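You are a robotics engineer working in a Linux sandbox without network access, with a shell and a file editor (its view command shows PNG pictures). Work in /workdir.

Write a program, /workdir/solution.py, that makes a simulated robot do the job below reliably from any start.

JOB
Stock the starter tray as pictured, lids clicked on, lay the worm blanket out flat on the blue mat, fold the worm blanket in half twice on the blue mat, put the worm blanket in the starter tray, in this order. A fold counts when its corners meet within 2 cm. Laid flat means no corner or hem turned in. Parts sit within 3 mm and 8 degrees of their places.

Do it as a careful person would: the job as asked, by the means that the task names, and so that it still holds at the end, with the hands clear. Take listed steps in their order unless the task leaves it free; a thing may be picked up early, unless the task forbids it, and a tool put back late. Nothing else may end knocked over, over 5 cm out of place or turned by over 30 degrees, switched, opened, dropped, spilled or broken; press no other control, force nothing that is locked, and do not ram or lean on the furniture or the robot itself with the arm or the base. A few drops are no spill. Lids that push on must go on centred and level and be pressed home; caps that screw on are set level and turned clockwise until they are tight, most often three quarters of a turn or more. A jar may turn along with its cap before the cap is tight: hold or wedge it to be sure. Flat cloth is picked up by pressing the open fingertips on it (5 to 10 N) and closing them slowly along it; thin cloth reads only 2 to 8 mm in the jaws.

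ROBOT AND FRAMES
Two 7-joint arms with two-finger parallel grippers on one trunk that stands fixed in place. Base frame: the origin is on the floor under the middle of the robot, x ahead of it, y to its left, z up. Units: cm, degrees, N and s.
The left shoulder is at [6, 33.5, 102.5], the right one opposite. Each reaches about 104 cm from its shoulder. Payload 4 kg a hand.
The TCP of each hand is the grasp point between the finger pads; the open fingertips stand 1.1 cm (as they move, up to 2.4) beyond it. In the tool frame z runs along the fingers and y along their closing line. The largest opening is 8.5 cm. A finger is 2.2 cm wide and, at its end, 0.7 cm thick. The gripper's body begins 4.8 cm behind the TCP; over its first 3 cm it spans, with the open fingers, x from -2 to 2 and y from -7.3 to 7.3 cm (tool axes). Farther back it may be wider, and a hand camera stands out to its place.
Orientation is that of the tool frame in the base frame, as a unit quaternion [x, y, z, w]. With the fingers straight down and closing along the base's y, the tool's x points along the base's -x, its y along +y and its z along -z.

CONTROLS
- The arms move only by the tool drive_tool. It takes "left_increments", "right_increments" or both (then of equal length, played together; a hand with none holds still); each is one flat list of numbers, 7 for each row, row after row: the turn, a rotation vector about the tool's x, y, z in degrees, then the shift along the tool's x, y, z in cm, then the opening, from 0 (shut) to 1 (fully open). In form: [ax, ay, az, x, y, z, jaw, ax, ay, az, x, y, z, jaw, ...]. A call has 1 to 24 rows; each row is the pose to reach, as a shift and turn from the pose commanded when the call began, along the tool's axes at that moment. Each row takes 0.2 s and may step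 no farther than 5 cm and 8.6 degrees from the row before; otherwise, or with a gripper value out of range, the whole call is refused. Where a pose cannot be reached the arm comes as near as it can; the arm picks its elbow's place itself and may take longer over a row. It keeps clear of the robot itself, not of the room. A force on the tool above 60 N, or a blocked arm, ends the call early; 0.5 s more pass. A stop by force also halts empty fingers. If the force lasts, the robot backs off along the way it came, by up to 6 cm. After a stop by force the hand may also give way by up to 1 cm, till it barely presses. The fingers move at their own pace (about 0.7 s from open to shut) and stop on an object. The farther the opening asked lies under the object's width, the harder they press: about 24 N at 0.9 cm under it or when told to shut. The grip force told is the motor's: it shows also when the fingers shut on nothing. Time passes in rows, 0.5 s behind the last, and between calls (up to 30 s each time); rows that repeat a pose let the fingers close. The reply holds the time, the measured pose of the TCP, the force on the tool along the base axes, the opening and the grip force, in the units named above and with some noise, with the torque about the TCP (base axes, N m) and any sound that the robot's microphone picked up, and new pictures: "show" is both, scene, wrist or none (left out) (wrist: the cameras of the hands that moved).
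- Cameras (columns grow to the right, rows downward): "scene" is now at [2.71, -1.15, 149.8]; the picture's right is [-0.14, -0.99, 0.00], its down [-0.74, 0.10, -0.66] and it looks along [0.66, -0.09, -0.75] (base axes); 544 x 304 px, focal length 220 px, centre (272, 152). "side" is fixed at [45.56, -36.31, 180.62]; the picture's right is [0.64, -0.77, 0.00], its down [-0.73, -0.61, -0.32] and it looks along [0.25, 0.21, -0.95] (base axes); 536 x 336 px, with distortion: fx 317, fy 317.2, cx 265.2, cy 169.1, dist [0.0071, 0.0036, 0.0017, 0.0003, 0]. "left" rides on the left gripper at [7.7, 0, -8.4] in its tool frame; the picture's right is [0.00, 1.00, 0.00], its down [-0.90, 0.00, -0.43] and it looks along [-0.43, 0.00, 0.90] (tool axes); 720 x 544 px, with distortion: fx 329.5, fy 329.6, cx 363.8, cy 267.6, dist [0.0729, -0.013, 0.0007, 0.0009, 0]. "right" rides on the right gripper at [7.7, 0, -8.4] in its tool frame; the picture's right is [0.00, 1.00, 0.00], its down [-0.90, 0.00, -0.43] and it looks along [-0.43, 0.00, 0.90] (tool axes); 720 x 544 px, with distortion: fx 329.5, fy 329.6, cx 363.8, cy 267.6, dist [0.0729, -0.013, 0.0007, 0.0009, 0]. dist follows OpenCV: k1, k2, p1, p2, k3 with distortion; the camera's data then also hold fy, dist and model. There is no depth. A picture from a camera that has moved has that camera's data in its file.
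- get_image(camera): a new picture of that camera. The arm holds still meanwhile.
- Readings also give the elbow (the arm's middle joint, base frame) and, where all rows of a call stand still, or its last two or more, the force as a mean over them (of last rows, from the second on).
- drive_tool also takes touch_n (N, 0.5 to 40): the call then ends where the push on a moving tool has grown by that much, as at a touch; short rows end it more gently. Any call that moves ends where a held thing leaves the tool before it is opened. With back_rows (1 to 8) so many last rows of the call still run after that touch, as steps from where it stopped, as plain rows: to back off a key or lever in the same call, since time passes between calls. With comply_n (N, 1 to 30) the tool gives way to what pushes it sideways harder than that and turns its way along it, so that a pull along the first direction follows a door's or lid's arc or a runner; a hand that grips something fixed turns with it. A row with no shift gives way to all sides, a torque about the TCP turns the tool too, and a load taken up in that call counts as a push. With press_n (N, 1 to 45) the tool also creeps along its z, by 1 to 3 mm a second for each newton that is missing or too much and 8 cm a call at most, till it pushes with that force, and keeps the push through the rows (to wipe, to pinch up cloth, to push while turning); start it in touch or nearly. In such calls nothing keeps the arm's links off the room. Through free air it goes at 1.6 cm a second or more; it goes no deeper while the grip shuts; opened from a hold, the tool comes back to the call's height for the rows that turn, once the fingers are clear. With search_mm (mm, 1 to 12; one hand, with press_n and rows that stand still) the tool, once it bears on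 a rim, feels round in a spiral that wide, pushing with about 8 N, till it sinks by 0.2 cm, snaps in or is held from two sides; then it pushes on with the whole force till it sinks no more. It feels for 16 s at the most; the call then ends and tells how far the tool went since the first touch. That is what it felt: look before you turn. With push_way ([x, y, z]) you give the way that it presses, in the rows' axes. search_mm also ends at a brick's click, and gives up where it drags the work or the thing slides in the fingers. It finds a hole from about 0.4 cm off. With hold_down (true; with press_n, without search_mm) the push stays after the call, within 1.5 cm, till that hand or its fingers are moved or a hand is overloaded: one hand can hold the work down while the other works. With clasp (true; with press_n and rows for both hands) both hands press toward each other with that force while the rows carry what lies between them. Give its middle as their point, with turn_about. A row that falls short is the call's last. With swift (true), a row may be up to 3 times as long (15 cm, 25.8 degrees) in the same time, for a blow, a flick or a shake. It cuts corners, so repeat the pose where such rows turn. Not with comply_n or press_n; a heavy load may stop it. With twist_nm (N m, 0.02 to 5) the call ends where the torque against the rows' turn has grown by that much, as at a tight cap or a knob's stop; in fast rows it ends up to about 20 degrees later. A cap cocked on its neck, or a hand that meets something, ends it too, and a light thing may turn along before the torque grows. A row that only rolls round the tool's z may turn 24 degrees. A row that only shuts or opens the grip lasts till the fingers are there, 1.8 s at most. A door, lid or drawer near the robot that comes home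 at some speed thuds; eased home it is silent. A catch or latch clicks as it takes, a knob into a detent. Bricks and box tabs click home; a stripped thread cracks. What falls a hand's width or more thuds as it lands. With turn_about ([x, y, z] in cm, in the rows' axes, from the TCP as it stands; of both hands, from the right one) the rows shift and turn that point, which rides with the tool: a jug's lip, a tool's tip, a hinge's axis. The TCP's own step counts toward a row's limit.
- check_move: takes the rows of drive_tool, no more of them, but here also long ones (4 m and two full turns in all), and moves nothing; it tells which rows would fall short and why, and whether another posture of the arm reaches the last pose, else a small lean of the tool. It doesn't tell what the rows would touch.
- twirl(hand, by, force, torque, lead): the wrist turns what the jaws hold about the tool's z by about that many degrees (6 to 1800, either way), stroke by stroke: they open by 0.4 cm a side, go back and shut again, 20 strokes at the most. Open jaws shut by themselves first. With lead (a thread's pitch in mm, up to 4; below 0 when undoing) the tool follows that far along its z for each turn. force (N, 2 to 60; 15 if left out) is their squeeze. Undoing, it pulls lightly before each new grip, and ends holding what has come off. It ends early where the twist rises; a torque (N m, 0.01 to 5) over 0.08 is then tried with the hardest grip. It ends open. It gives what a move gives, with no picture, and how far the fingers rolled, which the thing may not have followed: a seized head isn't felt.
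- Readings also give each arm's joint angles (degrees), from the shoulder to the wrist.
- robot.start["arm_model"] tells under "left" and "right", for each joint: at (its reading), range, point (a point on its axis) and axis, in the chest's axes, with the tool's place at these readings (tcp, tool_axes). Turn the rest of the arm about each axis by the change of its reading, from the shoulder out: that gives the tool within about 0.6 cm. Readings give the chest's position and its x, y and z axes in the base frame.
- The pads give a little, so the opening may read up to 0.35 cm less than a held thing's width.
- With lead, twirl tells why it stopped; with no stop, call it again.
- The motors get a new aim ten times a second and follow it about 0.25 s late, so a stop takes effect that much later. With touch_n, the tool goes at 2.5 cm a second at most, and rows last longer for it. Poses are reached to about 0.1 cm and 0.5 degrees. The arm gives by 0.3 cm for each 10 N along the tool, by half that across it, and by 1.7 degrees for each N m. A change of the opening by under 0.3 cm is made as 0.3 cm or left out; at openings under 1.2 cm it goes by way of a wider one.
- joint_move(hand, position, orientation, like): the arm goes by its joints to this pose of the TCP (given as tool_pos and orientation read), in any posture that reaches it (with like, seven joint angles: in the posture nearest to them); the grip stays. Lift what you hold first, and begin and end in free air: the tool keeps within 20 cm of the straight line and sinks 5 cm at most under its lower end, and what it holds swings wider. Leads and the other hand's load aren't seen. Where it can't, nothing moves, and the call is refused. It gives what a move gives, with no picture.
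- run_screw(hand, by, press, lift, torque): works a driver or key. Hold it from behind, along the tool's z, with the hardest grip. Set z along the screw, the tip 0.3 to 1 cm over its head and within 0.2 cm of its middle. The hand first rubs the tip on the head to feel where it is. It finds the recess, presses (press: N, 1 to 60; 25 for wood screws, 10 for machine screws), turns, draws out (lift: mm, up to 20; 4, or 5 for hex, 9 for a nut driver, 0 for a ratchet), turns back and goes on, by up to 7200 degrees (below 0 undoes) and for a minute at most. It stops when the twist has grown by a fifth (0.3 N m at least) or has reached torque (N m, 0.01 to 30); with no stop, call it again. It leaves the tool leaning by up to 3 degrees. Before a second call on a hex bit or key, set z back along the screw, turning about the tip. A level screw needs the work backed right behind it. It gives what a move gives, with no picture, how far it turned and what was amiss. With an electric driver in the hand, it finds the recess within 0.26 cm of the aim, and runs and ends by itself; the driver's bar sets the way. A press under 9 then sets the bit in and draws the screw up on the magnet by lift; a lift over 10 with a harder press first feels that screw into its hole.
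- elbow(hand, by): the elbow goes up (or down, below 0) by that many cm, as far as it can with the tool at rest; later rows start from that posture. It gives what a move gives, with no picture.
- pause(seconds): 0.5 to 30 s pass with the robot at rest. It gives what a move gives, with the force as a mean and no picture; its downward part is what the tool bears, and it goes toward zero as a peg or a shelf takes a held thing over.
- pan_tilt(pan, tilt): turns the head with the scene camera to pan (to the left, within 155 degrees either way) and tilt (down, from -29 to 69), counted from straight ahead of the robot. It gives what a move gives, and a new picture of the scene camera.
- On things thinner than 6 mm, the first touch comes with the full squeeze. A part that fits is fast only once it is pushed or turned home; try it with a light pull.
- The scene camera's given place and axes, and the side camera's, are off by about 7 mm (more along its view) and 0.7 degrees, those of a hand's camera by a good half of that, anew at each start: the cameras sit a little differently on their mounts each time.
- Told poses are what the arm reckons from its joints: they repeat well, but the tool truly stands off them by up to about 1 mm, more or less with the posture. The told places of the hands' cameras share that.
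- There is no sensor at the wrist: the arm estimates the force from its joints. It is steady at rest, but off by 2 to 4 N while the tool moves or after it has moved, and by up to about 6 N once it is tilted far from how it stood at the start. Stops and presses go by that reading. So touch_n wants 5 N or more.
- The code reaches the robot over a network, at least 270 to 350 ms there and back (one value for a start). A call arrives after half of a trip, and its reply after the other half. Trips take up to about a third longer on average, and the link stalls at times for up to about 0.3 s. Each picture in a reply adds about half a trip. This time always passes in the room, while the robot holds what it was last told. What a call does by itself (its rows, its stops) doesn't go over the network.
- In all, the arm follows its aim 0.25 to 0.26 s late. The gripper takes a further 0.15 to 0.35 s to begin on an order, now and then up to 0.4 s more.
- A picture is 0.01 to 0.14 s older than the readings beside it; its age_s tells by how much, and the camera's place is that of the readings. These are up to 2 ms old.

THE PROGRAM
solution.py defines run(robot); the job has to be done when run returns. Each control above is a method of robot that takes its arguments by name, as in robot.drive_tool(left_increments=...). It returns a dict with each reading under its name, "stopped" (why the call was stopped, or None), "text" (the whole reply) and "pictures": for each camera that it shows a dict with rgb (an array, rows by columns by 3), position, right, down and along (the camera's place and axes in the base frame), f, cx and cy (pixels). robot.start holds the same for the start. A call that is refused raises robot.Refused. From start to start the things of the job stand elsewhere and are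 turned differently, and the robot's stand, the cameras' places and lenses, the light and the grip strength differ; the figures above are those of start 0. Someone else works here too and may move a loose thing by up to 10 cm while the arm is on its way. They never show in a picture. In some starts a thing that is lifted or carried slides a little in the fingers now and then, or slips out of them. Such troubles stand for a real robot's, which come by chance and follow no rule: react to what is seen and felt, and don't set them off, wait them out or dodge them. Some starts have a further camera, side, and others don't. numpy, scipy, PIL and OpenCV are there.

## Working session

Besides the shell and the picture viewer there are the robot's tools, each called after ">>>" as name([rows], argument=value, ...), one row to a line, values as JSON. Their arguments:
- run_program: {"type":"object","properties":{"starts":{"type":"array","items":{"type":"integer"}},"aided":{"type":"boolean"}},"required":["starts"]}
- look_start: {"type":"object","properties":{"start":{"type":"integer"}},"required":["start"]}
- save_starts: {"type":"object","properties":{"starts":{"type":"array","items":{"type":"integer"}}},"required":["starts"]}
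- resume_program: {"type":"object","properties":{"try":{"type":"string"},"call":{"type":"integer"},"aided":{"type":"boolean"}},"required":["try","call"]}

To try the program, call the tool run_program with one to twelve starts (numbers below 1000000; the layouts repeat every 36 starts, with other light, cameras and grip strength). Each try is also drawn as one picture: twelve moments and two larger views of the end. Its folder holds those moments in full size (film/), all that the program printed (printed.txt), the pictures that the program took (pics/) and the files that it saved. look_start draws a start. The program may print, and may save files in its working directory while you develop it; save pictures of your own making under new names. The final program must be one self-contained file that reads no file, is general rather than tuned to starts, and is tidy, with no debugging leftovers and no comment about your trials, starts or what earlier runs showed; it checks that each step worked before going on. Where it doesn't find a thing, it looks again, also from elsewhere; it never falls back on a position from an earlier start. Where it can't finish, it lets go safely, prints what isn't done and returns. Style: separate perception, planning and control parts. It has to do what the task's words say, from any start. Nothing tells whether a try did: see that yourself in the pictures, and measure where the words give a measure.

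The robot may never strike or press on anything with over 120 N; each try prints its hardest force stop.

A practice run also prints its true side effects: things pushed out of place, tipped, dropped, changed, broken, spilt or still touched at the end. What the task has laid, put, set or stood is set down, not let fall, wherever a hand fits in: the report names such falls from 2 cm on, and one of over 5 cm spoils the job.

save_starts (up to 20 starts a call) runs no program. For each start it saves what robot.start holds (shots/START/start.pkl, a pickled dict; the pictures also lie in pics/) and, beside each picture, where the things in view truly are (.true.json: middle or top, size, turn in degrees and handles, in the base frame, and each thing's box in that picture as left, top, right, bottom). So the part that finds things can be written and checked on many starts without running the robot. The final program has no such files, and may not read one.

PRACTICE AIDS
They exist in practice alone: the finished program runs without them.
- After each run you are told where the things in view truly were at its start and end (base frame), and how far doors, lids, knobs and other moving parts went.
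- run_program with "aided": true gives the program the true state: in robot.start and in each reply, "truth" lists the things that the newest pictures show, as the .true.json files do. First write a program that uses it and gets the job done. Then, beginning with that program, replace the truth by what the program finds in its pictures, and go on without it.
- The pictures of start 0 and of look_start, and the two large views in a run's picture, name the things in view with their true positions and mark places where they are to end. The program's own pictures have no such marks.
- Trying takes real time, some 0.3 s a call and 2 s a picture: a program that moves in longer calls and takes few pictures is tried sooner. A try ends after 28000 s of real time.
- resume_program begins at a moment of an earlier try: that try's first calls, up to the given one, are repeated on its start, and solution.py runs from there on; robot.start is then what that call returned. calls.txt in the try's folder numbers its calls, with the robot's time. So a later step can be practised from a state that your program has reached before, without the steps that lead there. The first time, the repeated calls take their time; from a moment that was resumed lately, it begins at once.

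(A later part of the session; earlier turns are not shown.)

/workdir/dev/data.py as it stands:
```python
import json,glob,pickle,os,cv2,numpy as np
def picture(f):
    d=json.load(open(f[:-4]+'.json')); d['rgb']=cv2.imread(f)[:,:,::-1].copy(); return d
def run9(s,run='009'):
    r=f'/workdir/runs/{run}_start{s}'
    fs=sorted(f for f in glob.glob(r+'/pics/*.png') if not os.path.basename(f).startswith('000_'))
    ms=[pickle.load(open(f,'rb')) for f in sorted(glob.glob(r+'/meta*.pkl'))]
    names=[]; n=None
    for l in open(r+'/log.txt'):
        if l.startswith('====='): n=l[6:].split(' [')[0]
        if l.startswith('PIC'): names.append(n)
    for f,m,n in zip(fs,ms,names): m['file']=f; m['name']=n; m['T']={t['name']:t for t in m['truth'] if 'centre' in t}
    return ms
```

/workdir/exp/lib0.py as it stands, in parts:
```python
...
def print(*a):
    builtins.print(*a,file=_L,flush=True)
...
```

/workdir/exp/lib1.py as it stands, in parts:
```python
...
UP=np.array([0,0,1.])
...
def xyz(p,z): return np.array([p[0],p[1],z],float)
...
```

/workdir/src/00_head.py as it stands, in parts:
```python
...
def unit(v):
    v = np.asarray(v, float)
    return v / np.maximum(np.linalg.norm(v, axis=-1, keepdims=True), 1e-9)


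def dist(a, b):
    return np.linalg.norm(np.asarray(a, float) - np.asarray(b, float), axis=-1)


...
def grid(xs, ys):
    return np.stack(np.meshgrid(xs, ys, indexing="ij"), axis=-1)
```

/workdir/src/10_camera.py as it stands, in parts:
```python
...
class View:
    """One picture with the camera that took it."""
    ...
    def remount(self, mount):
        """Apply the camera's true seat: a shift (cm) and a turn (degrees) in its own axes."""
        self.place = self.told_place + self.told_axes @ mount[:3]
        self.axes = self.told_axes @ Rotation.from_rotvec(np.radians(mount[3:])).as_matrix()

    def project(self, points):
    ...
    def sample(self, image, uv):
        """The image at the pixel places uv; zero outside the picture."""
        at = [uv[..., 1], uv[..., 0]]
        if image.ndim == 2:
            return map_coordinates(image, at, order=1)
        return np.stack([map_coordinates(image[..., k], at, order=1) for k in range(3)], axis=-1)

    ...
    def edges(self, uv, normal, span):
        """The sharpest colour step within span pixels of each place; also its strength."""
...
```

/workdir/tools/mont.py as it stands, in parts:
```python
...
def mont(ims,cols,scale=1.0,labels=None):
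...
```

View /workdir/v/a.png

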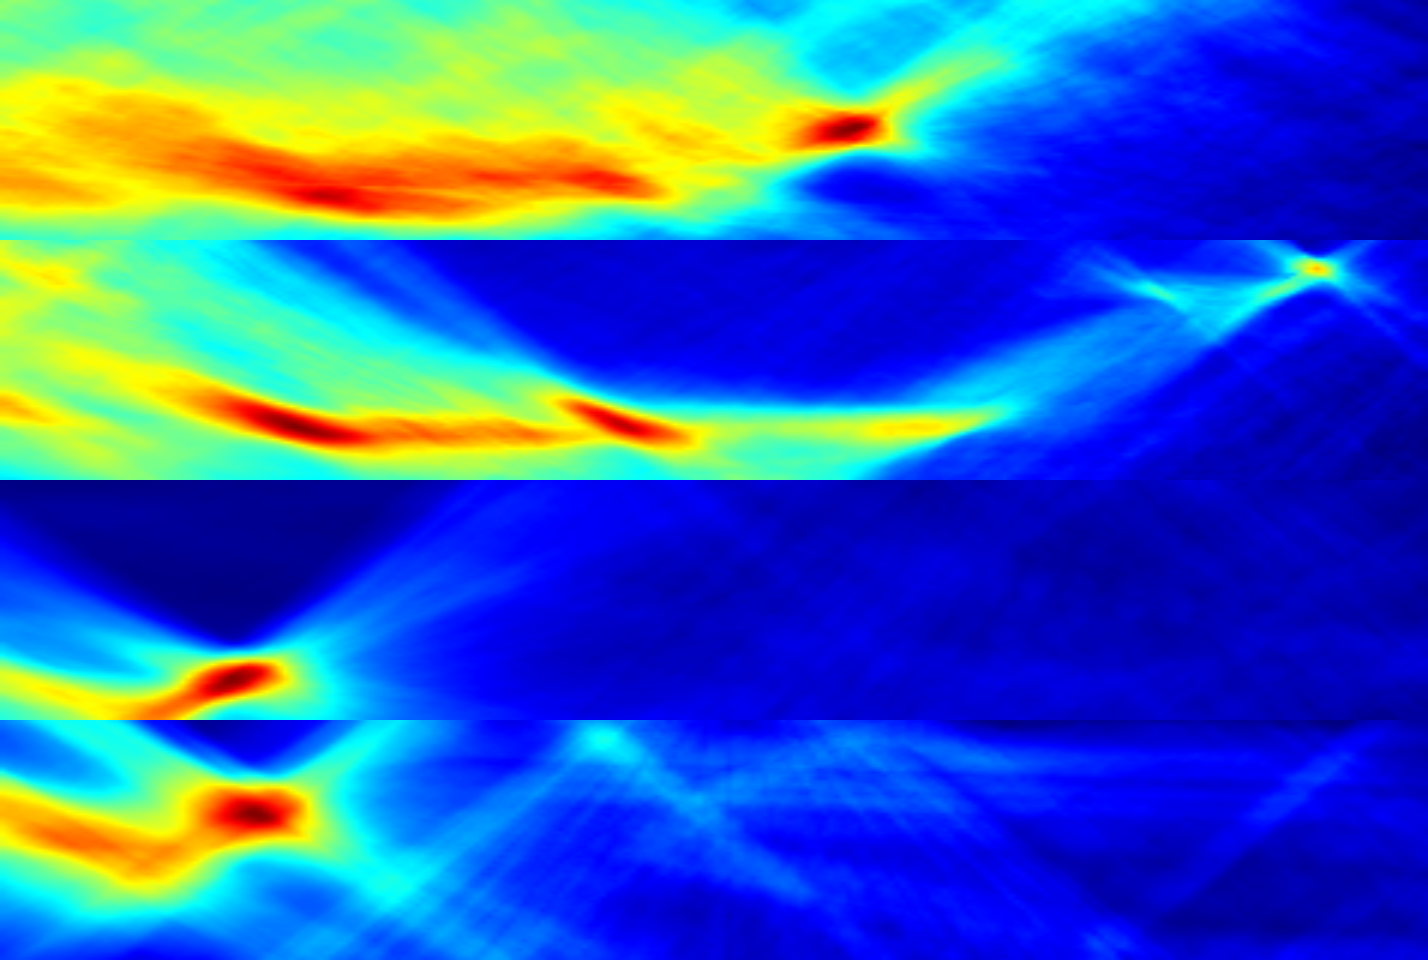

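```bash
cd /workdir
cat > src/20_parts.py <<'E'
# ======================================================================== perception: round parts

ANGLES = np.linspace(0, 2 * np.pi, 48, endpoint=False)
CIRCLE = np.stack([np.cos(ANGLES), np.sin(ANGLES), 0 * ANGLES], axis=-1)
TANGENT = np.cross(UP, CIRCLE)


@dataclass(frozen=True)
class Shape:
    """A round thing. Radii and heights count from the middle of its foot."""
    name: str
    radius: float
    height: float
    faces: tuple    # (r0, z0, r1, z1, paint) going up the outside; paint None is the thing's own colour
    rims: tuple     # (r, z) of edges that show all round from above
    bands: tuple    # (r, z) of edges that show on the side facing the camera


RING = Shape("ring", 2.26, 1.4, ((2.2, 1.4, 1.94, 1.4, None),), ((2.26, 1.4), (1.88, 1.4)), ())
JAR = Shape("jar", 1.8, 5.5,
            ((1.8, 0.3, 1.8, 1.4, "white"), (1.8, 1.85, 1.8, 3.5, None), (1.8, 3.9, 1.8, 4.5, "white"),
             (1.55, 4.7, 1.55, 5.4, "white"), (1.4, 5.5, 0.3, 5.5, "white")),
            ((1.44, 5.47),), ((1.8, 1.68), (1.8, 3.68)))
BOTTLE = Shape("bottle", 1.8, 8.5,
               ((1.8, 0.4, 1.8, 1.4, "brown"), (1.8, 1.9, 1.8, 3.6, None), (1.8, 4.1, 1.8, 5.9, "brown"),
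                (1.7, 6.2, 1.0, 7.2, "brown"), (0.65, 8.5, 0.2, 8.5, "white")),
               ((0.78, 8.5),), ((1.81, 1.75), (1.81, 3.85)))
LID = Shape("lid", 1.95, 1.4, ((1.95, 0.3, 1.95, 1.3, None), (1.8, 1.35, 0.3, 1.35, None)),
            ((1.92, 1.33),), ((1.95, 0.05),))
CAP = Shape("cap", 1.25, 1.6, ((1.25, 0.3, 1.25, 1.5, None), (1.1, 1.55, 0.2, 1.55, None)),
            ((1.22, 1.52),), ((1.25, 0.05),))

# Each ring takes the container of its own colour, and that takes its matching lid.
KIT = {"green": (JAR, LID), "blue": (JAR, LID), "red": (JAR, LID), "yellow": (BOTTLE, CAP)}
TRAY_FLOOR = 0.4        # above the table
TRAY_WALL = 3.0
RING_PITCH = 5.1


def outline(view, shape, feet, axes=np.eye(3), every=1):
    """Edge points of a shape standing at each of feet, their picture normals, and which of them show."""
    feet = np.asarray(feet, float)[..., None, :]
    spokes, tangents = CIRCLE[::every] @ axes.T, TANGENT[::every] @ axes.T
    points, normals, shown = [], [], []
    for r, z in shape.rims + shape.bands:
        p = feet + r * spokes + z * axes[:, 2]
        step = view.project(p + 0.05 * tangents) - view.project(p)
        facing = (unit(view.place - p) * spokes).sum(axis=-1) > 0.12
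        points.append(p)
        normals.append(unit(step[..., ::-1] * [1, -1]))
        shown.append(facing | ((r, z) in shape.rims))
    return np.concatenate(points, -2), np.concatenate(normals, -2), np.concatenate(shown, -1)


def edge_score(view, shape, feet, axes=np.eye(3), every=1):
    """How well the picture's edges follow the shape's, from 0 to 1."""
    points, normals, shown = outline(view, shape, feet, axes, every)
    contrast = view.contrast(view.project(points), normals)
    return (contrast / (contrast + 0.06) * shown).sum(axis=-1) / shown.sum(axis=-1)


def paint_score(view, shape, colour, feet, axes=np.eye(3)):
    """How well the picture's colours agree with the shape's, from 0 to 1."""
    feet = np.asarray(feet, float)[..., None, :]
    spokes = CIRCLE[::3] @ axes.T
    sums = {}
    for r0, z0, r1, z1, paint in shape.faces:
        normal = unit((z1 - z0) * spokes + (r0 - r1) * axes[:, 2])
        for t in (0.15, 0.85):
            p = feet + (r0 + t * (r1 - r0)) * spokes + (z0 + t * (z1 - z0)) * axes[:, 2]
            weight = np.maximum((unit(view.place - p) * normal).sum(axis=-1), 0)
            like = view.sample(view.paint(paint or colour), view.project(p))
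            hit, total = sums.get(paint, (0, 0))
            sums[paint] = hit + (like * weight).sum(axis=-1), total + weight.sum(axis=-1)
    return np.prod([hit / (total + 0.3) for hit, total in sums.values()], axis=0)


def match(view, shape, colour, feet, axes=np.eye(3)):
    return paint_score(view, shape, colour, feet, axes) * edge_score(view, shape, feet, axes, every=2)


def box(centre, reach, step):
    """Grid points round centre; reach gives the half extent along each axis."""
    spans = [np.arange(-r, r + 1e-6, step) for r in reach]
    return np.asarray(centre, float) + np.array(list(product(*spans)))


def best_of(score, places):
    values = score(places)
    return places[values.argmax()], values.max()


def sweep(view, shape, colour, z, region):
    """Best match anywhere in region (x0, x1, y0, y1) for a shape with its foot at z: (foot, score)."""
    feet = xyz(grid(np.arange(*region[:2], 0.25), np.arange(*region[2:], 0.25)).reshape(-1, 2), z)
    r0, z0, r1, z1, _ = next(face for face in shape.faces if face[4] is None)
    toward = unit(xyz(view.place - feet, 0))
    probe = view.project(feet + (r0 + r1) / 2 * toward + (z0 + z1) / 2 * UP)
    feet = feet[view.sample(view.paint(colour), probe) > 0.4]
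    if not len(feet):
        return None, 0.0
    values = np.concatenate([match(view, shape, colour, part) for part in np.array_split(feet, len(feet) // 3000 + 1)])
    return best_of(lambda p: match(view, shape, colour, p), box(feet[values.argmax()], (0.3, 0.3, 0), 0.1))


def edge_marks(view, shape, foot, axes=np.eye(3), span=2.2):
    """Picture edges near the shape's: (points from the foot in its axes, pixels found, normals, share found)."""
    points, normals, shown = outline(view, shape, foot, axes)
    pixels, strength = view.edges(view.project(points[shown]), normals[shown], span)
    good = strength > 0.025
    return (points[shown][good] - foot) @ axes, pixels[good], normals[shown][good], good.mean()


def misfit(view, marks, foot, axes=np.eye(3)):
    points, pixels, normals, _ = marks
    return ((view.project(foot + points @ axes.T) - pixels) * normals).sum(axis=-1)


def pin_down(view, shape, guess, reach=1.0):
    """Exact foot of an upright shape near guess, at the same height, and the share of its edges seen."""
    foot, _ = best_of(lambda p: edge_score(view, shape, p, every=2), box(guess, (reach, reach, 0), 0.07))
    for span in (2.6, 2.0):
        marks = edge_marks(view, shape, foot, span=span)
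        if marks[3] < 0.3:
            return foot, 0.0
        fit = least_squares(lambda p: misfit(view, marks, xyz(p, foot[2])), foot[:2], loss="soft_l1", f_scale=0.4)
        foot = xyz(fit.x, foot[2])
    return foot, marks[3] * np.mean(np.abs(fit.fun) < 1.0)


def find_rings(view, z, region):
    """Feet of the four rings, by colour; None unless they stand in an even row."""
    rings = {}
    for colour in KIT:
        rings[colour], score = sweep(view, RING, colour, z, region)
        if score < 0.2:
            return None
    gaps = sorted(dist(a, b) for a, b in combinations(rings.values(), 2))
    return rings if np.allclose(gaps, RING_PITCH * np.array([1, 1, 1, 2, 2, 3]), rtol=0.1) else None


def seat_camera(views, rings):
    """From pictures of the empty rings taken from several sides: the camera's seat and the rings' feet."""
    start = np.array(list(rings.values()))
    seen = []
    for view, (i, colour) in product(views, enumerate(rings)):
        def score(p):
            return match(view, RING, colour, p)
        foot, _ = best_of(score, box(start[i], (1.8, 1.8, 0), 0.15))
        ray = unit(foot + RING.height * UP - view.place)
        foot, quality = best_of(score, np.concatenate([box(foot + k * ray, (0.12, 0.12, 0), 0.06)
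                                                       for k in np.arange(-2, 2.1, 0.25)]))
        if quality > 0.35:
            seen.append((view, i, edge_marks(view, RING, foot)))
    if len({id(view) for view, _, _ in seen}) < 3:
        return None

    def residuals(x):
        for view in views:
            view.remount(x[:6])
        feet = xyz(x[7:].reshape(-1, 2), x[6])
        return np.concatenate([misfit(view, marks, feet[i]) for view, i, marks in seen] + [2 * x[:6]])

    fit = least_squares(residuals, np.r_[np.zeros(6), start[0, 2], start[:, :2].ravel()], loss="soft_l1", f_scale=0.4)
    if np.median(np.abs(fit.fun)) > 0.45:
        return None
    return fit.x[:6], dict(zip(rings, xyz(fit.x[7:].reshape(-1, 2), fit.x[6])))

E
cat > dev/load.py <<'E'
import sys,glob,time
sys.path[:0]=['/workdir/tools','/workdir/dev']
from data import *; from mont import mont
for _f in sorted(glob.glob('/workdir/src/*.py')): exec(compile(open(_f).read(),_f,'exec'))
np.set_printoptions(precision=2,suppress=True,linewidth=200)
NAMES={'green feed jar':(JAR,'green'),'blue grit jar':(JAR,'blue'),'red lime jar':(JAR,'red'),'worm tea bottle':(BOTTLE,'yellow'),'green jar lid':(LID,'green'),'blue jar lid':(LID,'blue'),'red jar lid':(LID,'red'),'yellow bottle cap':(CAP,'yellow')}
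E
cat > /tmp/a.py <<'E'
exec(open('dev/load.py').read())
out={}
for s in range(12):
    t0=time.time()
    ms=run9(s); V=[View(picture(m['file'])) for m in ms[:6]]
    R=find_rings(V[0],74.4,(55,92,-55,0)); t1=time.time()
    if R is None: print(s,'none',[sweep(V[0],RING,c,74.4,(55,92,-55,0)) for c in KIT]); continue
    r=seat_camera(V,R)
    if r is None: print(s,'fail'); continue
    out[s]=r[0]; print(s,r[0],np.array(list(r[1].values())).ravel(),'%.1f %.1f'%(t1-t0,time.time()-t1))
pickle.dump(out,open('dev/mount9.pkl','wb'))
E
python /tmp/a.py
```

```text
0 [ 0.12 -0.11  0.55 -0.34  0.3  -0.12] [ 85.77 -42.8   74.23  80.66 -42.84  74.23  75.54 -42.87  74.23  70.41 -42.9   74.23] 1.8 2.8
1 [ 0.24 -0.09 -1.06  0.06  0.33 -0.7 ] [ 85.88 -42.86  74.36  80.76 -42.85  74.36  75.65 -42.83  74.36  70.53 -42.83  74.36] 3.0 2.6
2 [-0.32 -0.14 -0.69  0.04 -0.31  0.03] [ 85.76 -42.84  74.39  80.65 -42.81  74.39  75.53 -42.78  74.39  70.43 -42.76  74.39] 1.2 2.4
3 [ 0.19 -0.13 -0.85  0.02 -0.07  0.23] [ 85.54 -42.78  74.22  80.44 -42.78  74.22  75.33 -42.77  74.22  70.22 -42.77  74.22] 0.8 2.3
4 [ 0.43 -0.02  0.1  -0.36 -0.26 -0.08] [ 85.66 -42.71  74.27  80.56 -42.73  74.27  75.44 -42.74  74.27  70.33 -42.76  74.27] 1.0 2.5
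5 [ 0.06  0.1  -0.42 -0.07 -0.16 -0.01] [ 85.66 -42.82  74.28  80.56 -42.81  74.28  75.45 -42.8   74.28  70.34 -42.8   74.28] 0.9 2.4
6 [ 0.02 -0.2  -1.08  0.13  0.02  0.44] [ 85.67 -42.78  74.3   80.56 -42.8   74.3   75.46 -42.8   74.3   70.34 -42.83  74.3 ] 1.0 2.4
7 [-0.32 -0.22  0.02 -0.32  0.07 -0.39] [ 85.6  -42.79  74.32  80.49 -42.79  74.32  75.37 -42.79  74.32  70.25 -42.78  74.32] 1.0 2.1
8 [-0.28  0.22  0.41 -0.37 -0.26 -0.02] [ 85.77 -42.87  74.35  80.66 -42.87  74.35  75.57 -42.86  74.35  70.47 -42.86  74.35] 0.7 1.8
9 [ 0.06 -0.05 -0.22  0.06  0.31  0.15] [ 85.71 -42.79  74.3   80.6  -42.77  74.3   75.49 -42.74  74.3   70.38 -42.72  74.3 ] 0.9 2.1
10 [ 0.12 -0.28 -0.74 -0.05 -0.04  0.04] [ 85.68 -42.85  74.36  80.57 -42.85  74.36  75.46 -42.85  74.36  70.35 -42.84  74.36] 0.8 2.0
11 [-0.21 -0.42  0.42 -0.46  0.13 -0.2 ] [ 85.73 -42.73  74.35  80.63 -42.74  74.35  75.53 -42.74  74.35  70.42 -42.74  74.35] 1.0 2.1
```

```bash
cd /workdir; python - <<'E'
import re
s=open('src/20_parts.py').read()
s=s.replace('RING = Shape("ring", 2.26, 1.4, ((2.2, 1.4, 1.94, 1.4, None),), ((2.26, 1.4), (1.88, 1.4)), ())','RING = Shape("ring", 2.26, 1.35, ((2.2, 1.35, 1.94, 1.35, None),), ((2.26, 1.35), (1.88, 1.35)), ())').replace('TRAY_FLOOR = 0.4 ','TRAY_FLOOR = 0.35')
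open('src/20_parts.py','w').write(s)
E
cat > /tmp/a.py <<'E'
exec(open('dev/load.py').read())
M=pickle.load(open('dev/mount9.pkl','rb'))
for s in range(24):
    f=f'shots/{s}/pics/000_right.png'; v=View(picture(f),M.get(s)); T={}
    for g in glob.glob(f'shots/{s}/pics/*.true.json'):
        d=json.load(open(g))
        for t in (d if isinstance(d,list) else d.get('things',d)): T[t['name']]=t
    o=[]; t0=time.time()
    for n,(sh,c) in NAMES.items():
        p,sc=sweep(v,sh,c,74,(49,90,-52,30))
        e=dist(p[:2],T[n]['centre'][:2]) if p is not None and n in T else -1
        o.append('%.2f/%.1f%s'%(sc,e,'!!' if e>1.5 else '  '))
    print('%2d'%s,' '.join(o),'%.1fs'%(time.time()-t0))
E
python /tmp/a.py
cat > /tmp/b.py <<'E'
exec(open('dev/load.py').read())
M=pickle.load(open('dev/mount9.pkl','rb')); rng=np.random.default_rng(0)
import collections; res=collections.defaultdict(list)
for s in range(12):
    for m in run9(s):
        if m['tag'] not in('pregrasp','carried','released','grasp'): continue
        n=m['name']; sh,c=NAMES[n]; tag=m['tag']
        if tag=='carried' and sh in(LID,CAP):
            n=[k for k,(a,b) in NAMES.items() if b==c and a in(JAR,BOTTLE)][0]; sh=NAMES[n][0]; tag='target'
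        if n not in m['T'] or m['T'][n]['tilt']>3: continue
        t=m['T'][n]; p=xyz(t['centre'],t['foot_top_z'][0]); v=View(picture(m['file']),M[s])
        if dist(p[:2],m['pos'][:2])>6 and tag!='target': continue
        q,sc=pin_down(v,sh,p+xyz(rng.uniform(-.6,.6,2),0)); e=(q-p)[:2]
        res[tag,sh.name].append((*e,sc))
        if np.hypot(*e)>0.22 or sc<0.4: print(s,tag,n,m['file'][-14:],e,round(sc,2))
for k,r in sorted(res.items()):
    r=np.array(r); print(k,len(r),'mean',np.median(r,0),'sd',r.std(0),'minsc',r[:,2].min().round(2))
E
python /tmp/b.py
```

```text
 0 0.29/0.4   0.62/0.4   0.59/0.6   0.39/0.4   0.77/0.4   0.79/0.4   0.80/0.3   0.78/0.2   3.0s
 1 0.60/0.2   0.69/0.3   0.32/20.9!! 0.43/0.3   0.80/0.2   0.81/0.2   0.83/0.2   0.63/0.1   3.1s
 2 0.68/0.2   0.69/0.0   0.65/0.1   0.25/0.1   0.79/0.1   0.80/0.0   0.82/0.2   0.80/0.2   3.1s
 3 0.61/0.1   0.63/0.1   0.54/0.1   0.38/0.1   0.77/0.1   0.79/0.1   0.78/0.1   0.72/0.2   3.6s
 4 0.43/0.1   0.55/0.3   0.52/0.3   0.37/0.3   0.74/0.2   0.74/0.3   0.79/0.4   0.73/0.1   3.0s
 5 0.63/0.2   0.62/0.1   0.55/0.1   0.36/0.1   0.78/0.1   0.78/0.1   0.80/0.1   0.80/0.1   2.4s
 6 0.44/0.1   0.56/0.1   0.59/0.2   0.33/0.1   0.75/0.1   0.80/0.1   0.72/0.1   0.52/0.2   3.9s
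 7 0.17/30.2!! 0.58/0.0   0.48/0.1   0.05/0.7   0.67/0.1   0.79/0.1   0.83/0.0   0.74/0.1   2.0s
 8 0.59/0.2   0.62/0.2   0.62/0.2   0.24/0.0   0.74/0.1   0.76/0.2   0.82/0.1   0.76/0.1   2.3s
 9 0.57/0.1   0.59/0.0   0.67/0.1   0.31/0.1   0.78/0.0   0.79/0.1   0.79/0.1   0.74/0.0   3.8s
10 0.55/0.0   0.62/0.1   0.64/0.1   0.47/0.0   0.79/0.0   0.81/0.1   0.81/0.1   0.75/0.1   3.4s
11 0.66/0.3   0.67/0.2   0.48/0.2   0.44/0.1   0.79/0.1   0.80/0.2   0.81/0.1   0.78/0.0   2.4s
12 0.64/0.3   0.67/0.2   0.56/0.2   0.22/0.2   0.80/0.1   0.81/0.3   0.82/0.4   0.82/0.5   2.9s
13 0.67/0.4   0.20/33.7!! 0.65/0.4   0.44/0.3   0.79/0.3   0.80/0.3   0.82/0.2   0.77/0.1   2.2s
14 0.51/0.4   0.65/0.4   0.68/0.4   0.47/0.6   0.80/0.4   0.80/0.5   0.81/0.4   0.73/0.5   2.7s
15 0.61/0.2   0.62/0.4   0.60/0.2   0.34/0.5   0.77/0.2   0.80/0.4   0.78/0.2   0.64/0.2   3.4s
16 0.60/0.2   0.65/0.2   0.39/0.3   0.38/0.4   0.78/0.2   0.77/0.3   0.80/0.1   0.78/0.1   2.3s
17 0.68/0.3   0.66/0.0   0.54/0.1   0.35/0.2   0.78/0.1   0.81/0.1   0.83/0.1   0.79/0.2   2.5s
18 0.65/0.3   0.63/0.3   0.56/0.3   0.43/0.2   0.81/0.3   0.81/0.4   0.83/0.3   0.65/0.3   3.2s
19 0.55/0.2   0.62/0.1   0.60/0.1   0.22/0.1   0.74/0.2   0.76/0.2   0.77/0.2   0.71/0.4   2.8s
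20 0.65/0.6   0.58/0.4   0.65/0.5   0.07/13.5!! 0.78/0.4   0.80/0.4   0.80/0.5   0.76/0.3   3.4s
21 0.65/0.9   0.69/0.7   0.54/0.4   0.36/0.6   0.79/0.6   0.78/0.4   0.82/0.6   0.78/0.6   2.1s
22 0.55/0.6   0.56/0.4   0.59/0.4   0.34/0.4   0.77/0.4   0.79/0.6   0.79/0.5   0.76/0.5   3.0s
23 0.69/0.2   0.60/0.1   0.59/0.4   0.45/0.4   0.78/0.2   0.80/0.2   0.82/0.1   0.75/0.3   2.0s
0 released blue grit jar /063_right.png [ 0.08 -0.22] 0.62
0 grasp worm tea bottle /093_right.png [ 0.23 -0.1 ] 0.49
0 target blue grit jar /142_right.png [ 0.42 -0.  ] 0.56
0 pregrasp red jar lid /159_right.png [ 0.21 -0.1 ] 0.97
0 grasp red jar lid /162_right.png [ 0.24 -0.04] 0.85
1 pregrasp green feed jar /027_right.png [ 0.24 -0.06] 0.75
1 released green feed jar /046_right.png [0.24 0.  ] 0.9
1 released blue grit jar /069_right.png [ 0.23 -0.1 ] 0.87
1 pregrasp worm tea bottle /097_right.png [0.23 0.01] 0.95
1 grasp worm tea bottle /100_right.png [0.27 0.  ] 0.78
1 carried worm tea bottle /104_right.png [ 0.24 -0.01] 0.8
1 pregrasp green jar lid /118_right.png [0.31 0.06] 0.77
1 grasp green jar lid /122_right.png [ 0.3  -0.04] 0.69
1 target blue grit jar /148_right.png [-0.54  0.64] 0.73
1 grasp red jar lid /165_right.png [0.26 0.04] 0.94
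1 target red lime jar /169_right.png [ 0.3  -0.05] 0.85
1 pregrasp yellow bottle cap /182_right.png [0.24 0.11] 0.88
1 grasp yellow bottle cap /185_right.png [0.27 0.09] 0.91
1 target worm tea bottle /190_right.png [ 0.21 -0.07] 0.92
1 released yellow bottle cap /199_right.png [ 0.22 -0.05] 0.81
2 target red lime jar /165_right.png [ 0.29 -0.28] 0.6
3 pregrasp green feed jar /027_right.png [ 0.27 -0.21] 0.65
3 released red lime jar /090_right.png [0.04 0.34] 0.63
4 target green feed jar /124_right.png [ 0.21 -0.12] 0.48
5 released red lime jar /077_right.png [0.62 0.05] 0.71
5 target green feed jar /112_right.png [0.28 0.08] 0.67
6 released green feed jar /041_right.png [-0.06 -0.21] 0.65
6 target green feed jar /101_right.png [0.27 0.04] 0.6
7 released green feed jar /042_right.png [-0.15  0.17] 0.69
8 released green feed jar /041_right.png [-0.02 -0.25] 0.58
8 pregrasp yellow bottle cap /178_right.png [ 0.22 -0.02] 0.97
8 grasp yellow bottle cap /181_right.png [ 0.25 -0.07] 0.94
8 target worm tea bottle /186_right.png [-0.35  0.03] 0.56
10 target green feed jar /122_right.png [ 0.11 -0.31] 0.62
11 target green feed jar /125_right.png [0.03 0.38] 0.58
('carried', 'bottle') 12 mean [ 0.03 -0.01  0.73] sd [0.12 0.06 0.13] minsc 0.44
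('carried', 'jar') 33 mean [-0.01  0.03  0.79] sd [0.09 0.06 0.11] minsc 0.41
('grasp', 'bottle') 12 mean [0.04 0.02 0.71] sd [0.1  0.06 0.12] minsc 0.49
('grasp', 'cap') 12 mean [0.07 0.   0.9 ] sd [0.12 0.07 0.07] minsc 0.74
('grasp', 'jar') 35 mean [0.03 0.02 0.83] sd [0.08 0.05 0.06] minsc 0.68
('grasp', 'lid') 36 mean [ 0.07 -0.01  0.82] sd [0.1  0.06 0.12] minsc 0.56
('pregrasp', 'bottle') 12 mean [0.02 0.01 0.95] sd [0.1  0.05 0.04] minsc 0.84
('pregrasp', 'cap') 12 mean [0.06 0.01 0.95] sd [0.1  0.04 0.03] minsc 0.88
('pregrasp', 'jar') 38 mean [0.04 0.02 0.84] sd [0.09 0.06 0.08] minsc 0.65
('pregrasp', 'lid') 37 mean [0.07 0.   0.89] sd [0.09 0.06 0.09] minsc 0.69
('released', 'bottle') 11 mean [0.05 0.   0.82] sd [0.08 0.06 0.05] minsc 0.78
('released', 'cap') 11 mean [0.12 0.01 0.82] sd [0.08 0.06 0.06] minsc 0.77
('released', 'jar') 34 mean [ 0.02 -0.02  0.68] sd [0.15 0.12 0.11] minsc 0.52
('released', 'lid') 36 mean [0.01 0.   0.84] sd [0.09 0.06 0.09] minsc 0.61
('target', 'bottle') 12 mean [0.02 0.01 0.9 ] sd [0.15 0.06 0.11] minsc 0.56
('target', 'jar') 36 mean [ 0.07 -0.01  0.77] sd [0.16 0.15 0.11] minsc 0.48
```

```bash
cd /workdir; cat > /tmp/c.py <<'E'
exec(open('dev/load.py').read())
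M=pickle.load(open('dev/mount9.pkl','rb')); ims=[];lab=[]
for s,k,n in [(0,'142','blue grit jar'),(1,'148','blue grit jar'),(2,'165','red lime jar'),(3,'027','green feed jar'),(3,'090','red lime jar'),(4,'124','green feed jar'),(5,'077','red lime jar'),(8,'186','worm tea bottle'),(10,'122','green feed jar'),(11,'125','green feed jar'),(0,'093','worm tea bottle'),(7,'042','green feed jar')]:
    m=[m for m in run9(s) if k+'_' in m['file']][0]; t=m['T'][n]; sh=NAMES[n][0]; p=xyz(t['centre'],t['foot_top_z'][0]); v=View(picture(m['file']),M[s])
    c=v.project(p+[0,0,sh.height]).astype(int); im=cv2.resize(cv2.imread(m['file'])[c[1]-60:c[1]+60,c[0]-60:c[0]+60],None,fx=4,fy=4,interpolation=cv2.INTER_CUBIC)
    P,_,sh_=outline(v,sh,p,every=3)
    for u in v.project(P[sh_]): cv2.circle(im,tuple(((u-c+60.5)*4).astype(int)),2,(255,0,255),-1)
    ims.append(im); lab.append(f'{s} {k} {m["tag"]}')
cv2.imwrite('v/a.png',mont(ims,4,1,lab))
E
python /tmp/c.py
```

```text
(no output)
```

View /workdir/v/a.png

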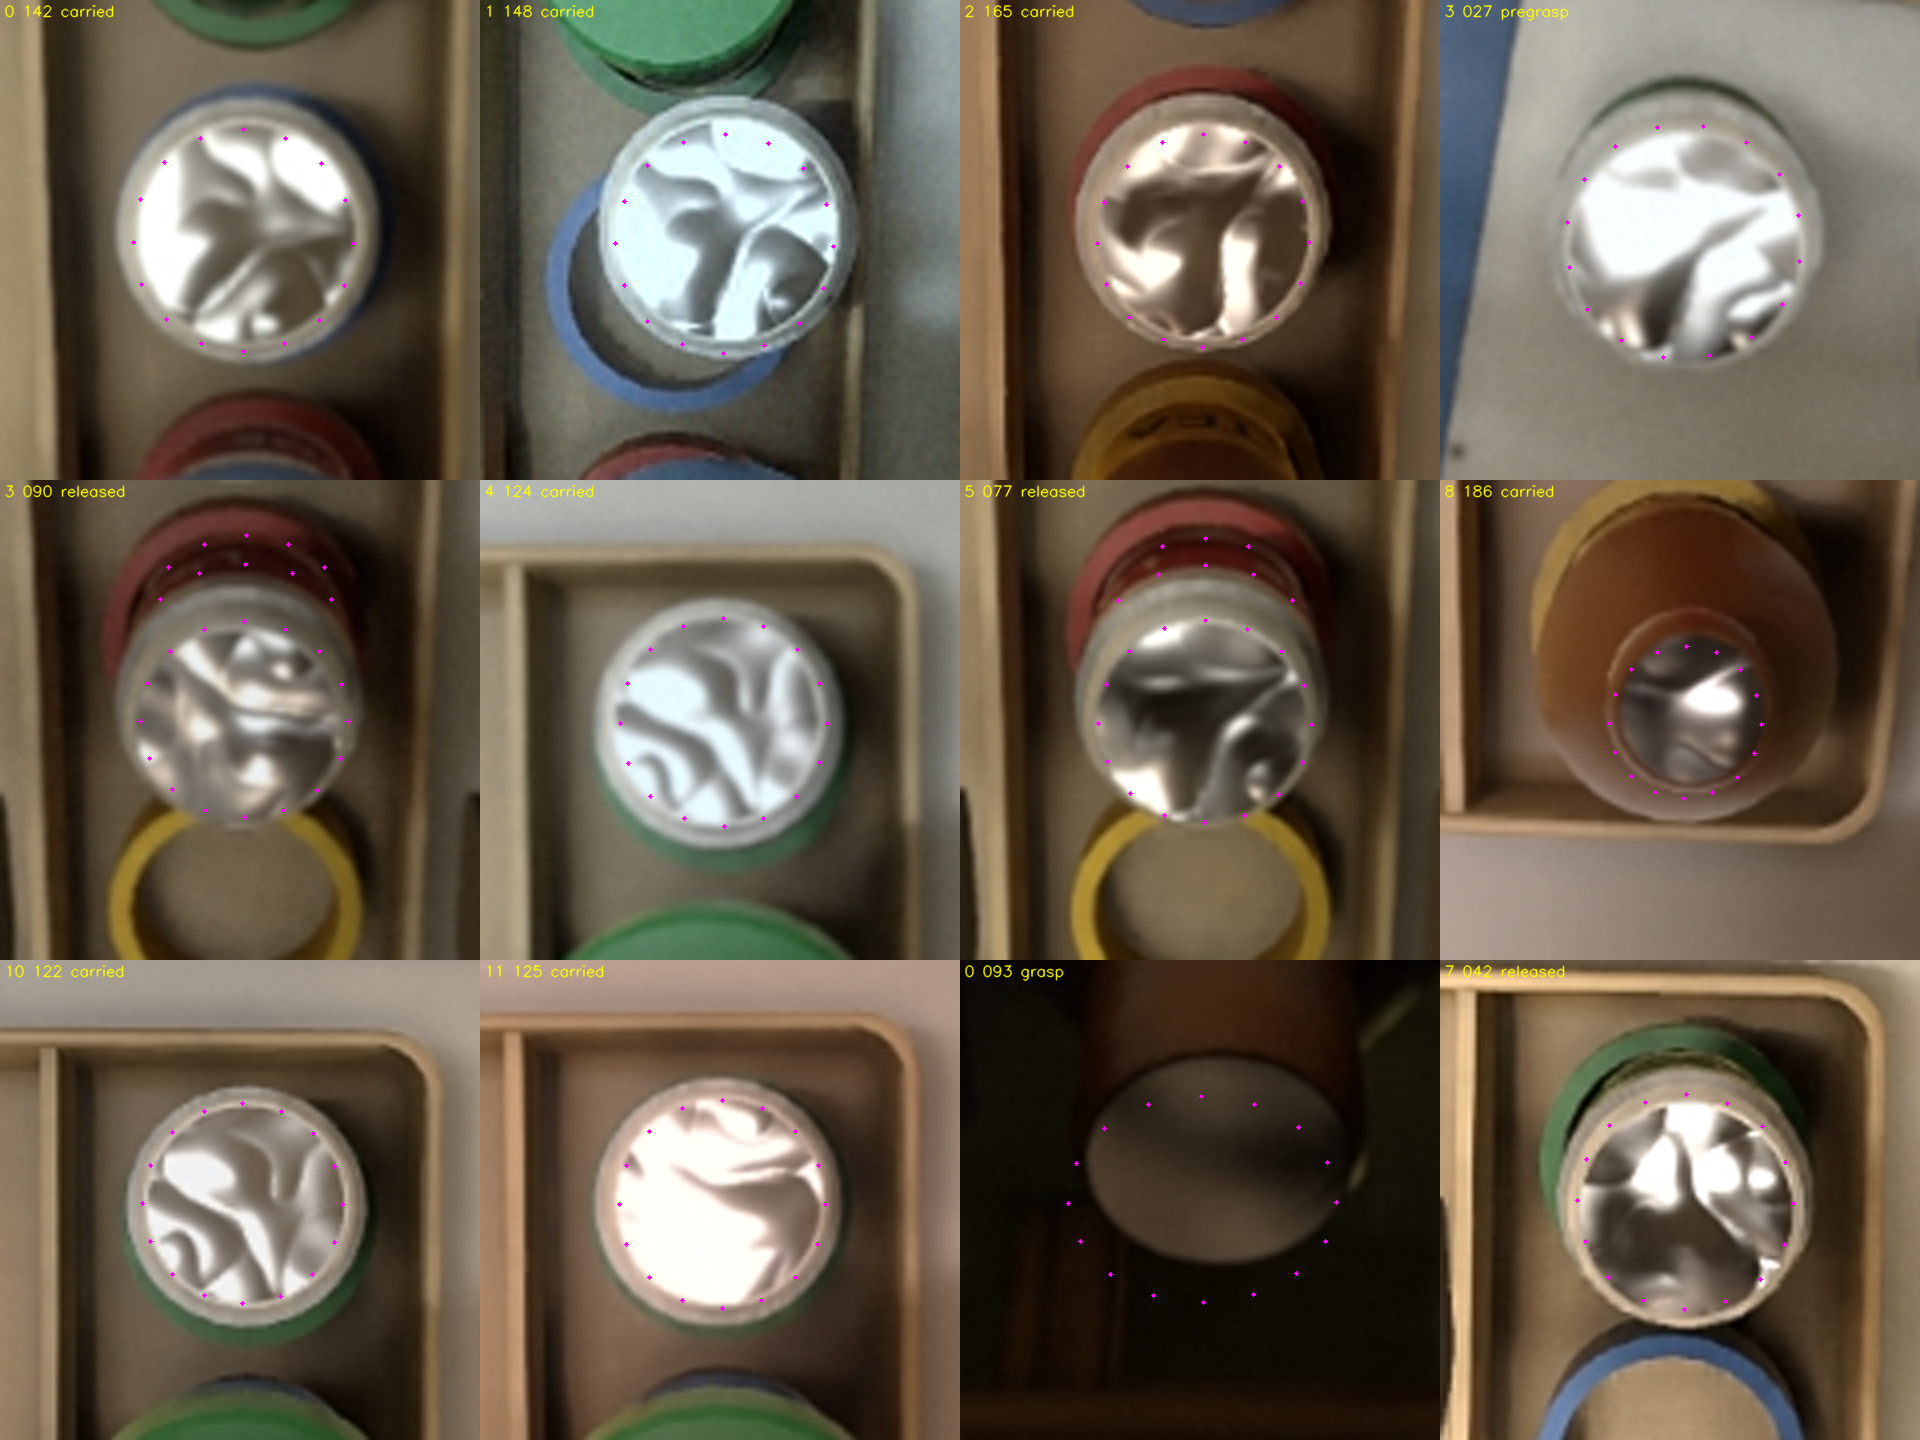

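```bash
cd /workdir; python - <<'E'
s=open('src/20_parts.py').read()
s=s.replace('((1.44, 5.47),), ((1.8, 1.68), (1.8, 3.68)))','((1.42, 5.47), (1.78, 4.52)), ((1.8, 1.68), (1.8, 3.68)))')
s=s.replace('((0.78, 8.5),), ((1.81, 1.75), (1.81, 3.85)))','((0.75, 8.5), (1.8, 6.0)), ((1.81, 1.75), (1.81, 3.85)))')
old=s[s.index('        facing = '):s.index('    return np.concatenate(points, -2)')]
new='''        sight = unit(view.place - p)
        clear = ((sight * spokes).sum(axis=-1) > 0.12) | ((r, z) in shape.rims)
        for wide, high in shape.rims:
            if high > z:
                passing = p + sight * ((high - z) / (sight @ axes[:, 2]))[..., None]
                clear &= dist(passing, feet + high * axes[:, 2]) > wide + 0.08
        points.append(p)
        normals.append(unit(step[..., ::-1] * [1, -1]))
        shown.append(clear)
'''
s=s.replace(old,new)
s=s.replace("# (r, z) of edges that show all round from above","# (r, z) of edges that show from above, unless a higher one hides them")
open('src/20_parts.py','w').write(s)
E
python /tmp/b.py | grep -v "^1 "; cat > /tmp/c.py <<'E'
exec(open('dev/load.py').read())
ims=[];lab=[]
for s in (1,2,7,8,12,19,20,0):
    f=f'shots/{s}/pics/000_right.png'; v=View(picture(f)); T={}
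    for g in glob.glob(f'shots/{s}/pics/*.true.json'):
        d=json.load(open(g))
        for t in (d if isinstance(d,list) else d.get('things',d)): T[t['name']]=t
    c=v.project(T['worm tea bottle']['centre']).astype(int); sl=np.s_[c[1]-40:c[1]+40,c[0]-40:c[0]+40]
    ims+=[cv2.imread(f)[sl],np.uint8(255*np.dstack([v.paint('white'),v.paint('yellow'),v.paint('brown')]))[sl]]; lab+=[s,'']
cv2.imwrite('v/a.png',mont(ims,8,3,lab))
E
python /tmp/c.py
```

```text
0 grasp worm tea bottle /093_right.png [ 0.29 -0.1 ] 0.51
0 pregrasp red jar lid /159_right.png [ 0.21 -0.1 ] 0.97
0 grasp red jar lid /162_right.png [ 0.24 -0.04] 0.85
4 grasp worm tea bottle /099_right.png [0.05 0.09] 0.4
8 pregrasp yellow bottle cap /178_right.png [ 0.22 -0.02] 0.97
8 grasp yellow bottle cap /181_right.png [ 0.25 -0.07] 0.94
('carried', 'bottle') 12 mean [ 0.02 -0.01  0.59] sd [0.13 0.05 0.09] minsc 0.41
('carried', 'jar') 33 mean [0.01 0.01 0.74] sd [0.09 0.06 0.06] minsc 0.6
('grasp', 'bottle') 12 mean [0.03 0.01 0.62] sd [0.11 0.06 0.09] minsc 0.4
('grasp', 'cap') 12 mean [0.07 0.   0.9 ] sd [0.12 0.07 0.07] minsc 0.74
('grasp', 'jar') 35 mean [ 0.04 -0.01  0.8 ] sd [0.08 0.05 0.09] minsc 0.48
('grasp', 'lid') 36 mean [ 0.07 -0.01  0.82] sd [0.1  0.06 0.12] minsc 0.56
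('pregrasp', 'bottle') 12 mean [0.02 0.   0.77] sd [0.1  0.05 0.06] minsc 0.64
('pregrasp', 'cap') 12 mean [0.06 0.01 0.95] sd [0.1  0.04 0.03] minsc 0.88
('pregrasp', 'jar') 38 mean [0.04 0.02 0.8 ] sd [0.09 0.05 0.08] minsc 0.65
('pregrasp', 'lid') 37 mean [0.07 0.   0.89] sd [0.09 0.06 0.09] minsc 0.69
('released', 'bottle') 11 mean [ 0.06 -0.    0.67] sd [0.08 0.05 0.07] minsc 0.56
('released', 'cap') 11 mean [0.12 0.01 0.82] sd [0.08 0.06 0.06] minsc 0.77
('released', 'jar') 34 mean [0.06 0.01 0.81] sd [0.09 0.06 0.06] minsc 0.6
('released', 'lid') 36 mean [0.01 0.   0.84] sd [0.09 0.06 0.09] minsc 0.61
('target', 'bottle') 12 mean [0.05 0.   0.76] sd [0.1  0.06 0.05] minsc 0.66
('target', 'jar') 36 mean [0.04 0.01 0.83] sd [0.09 0.05 0.07] minsc 0.7
```

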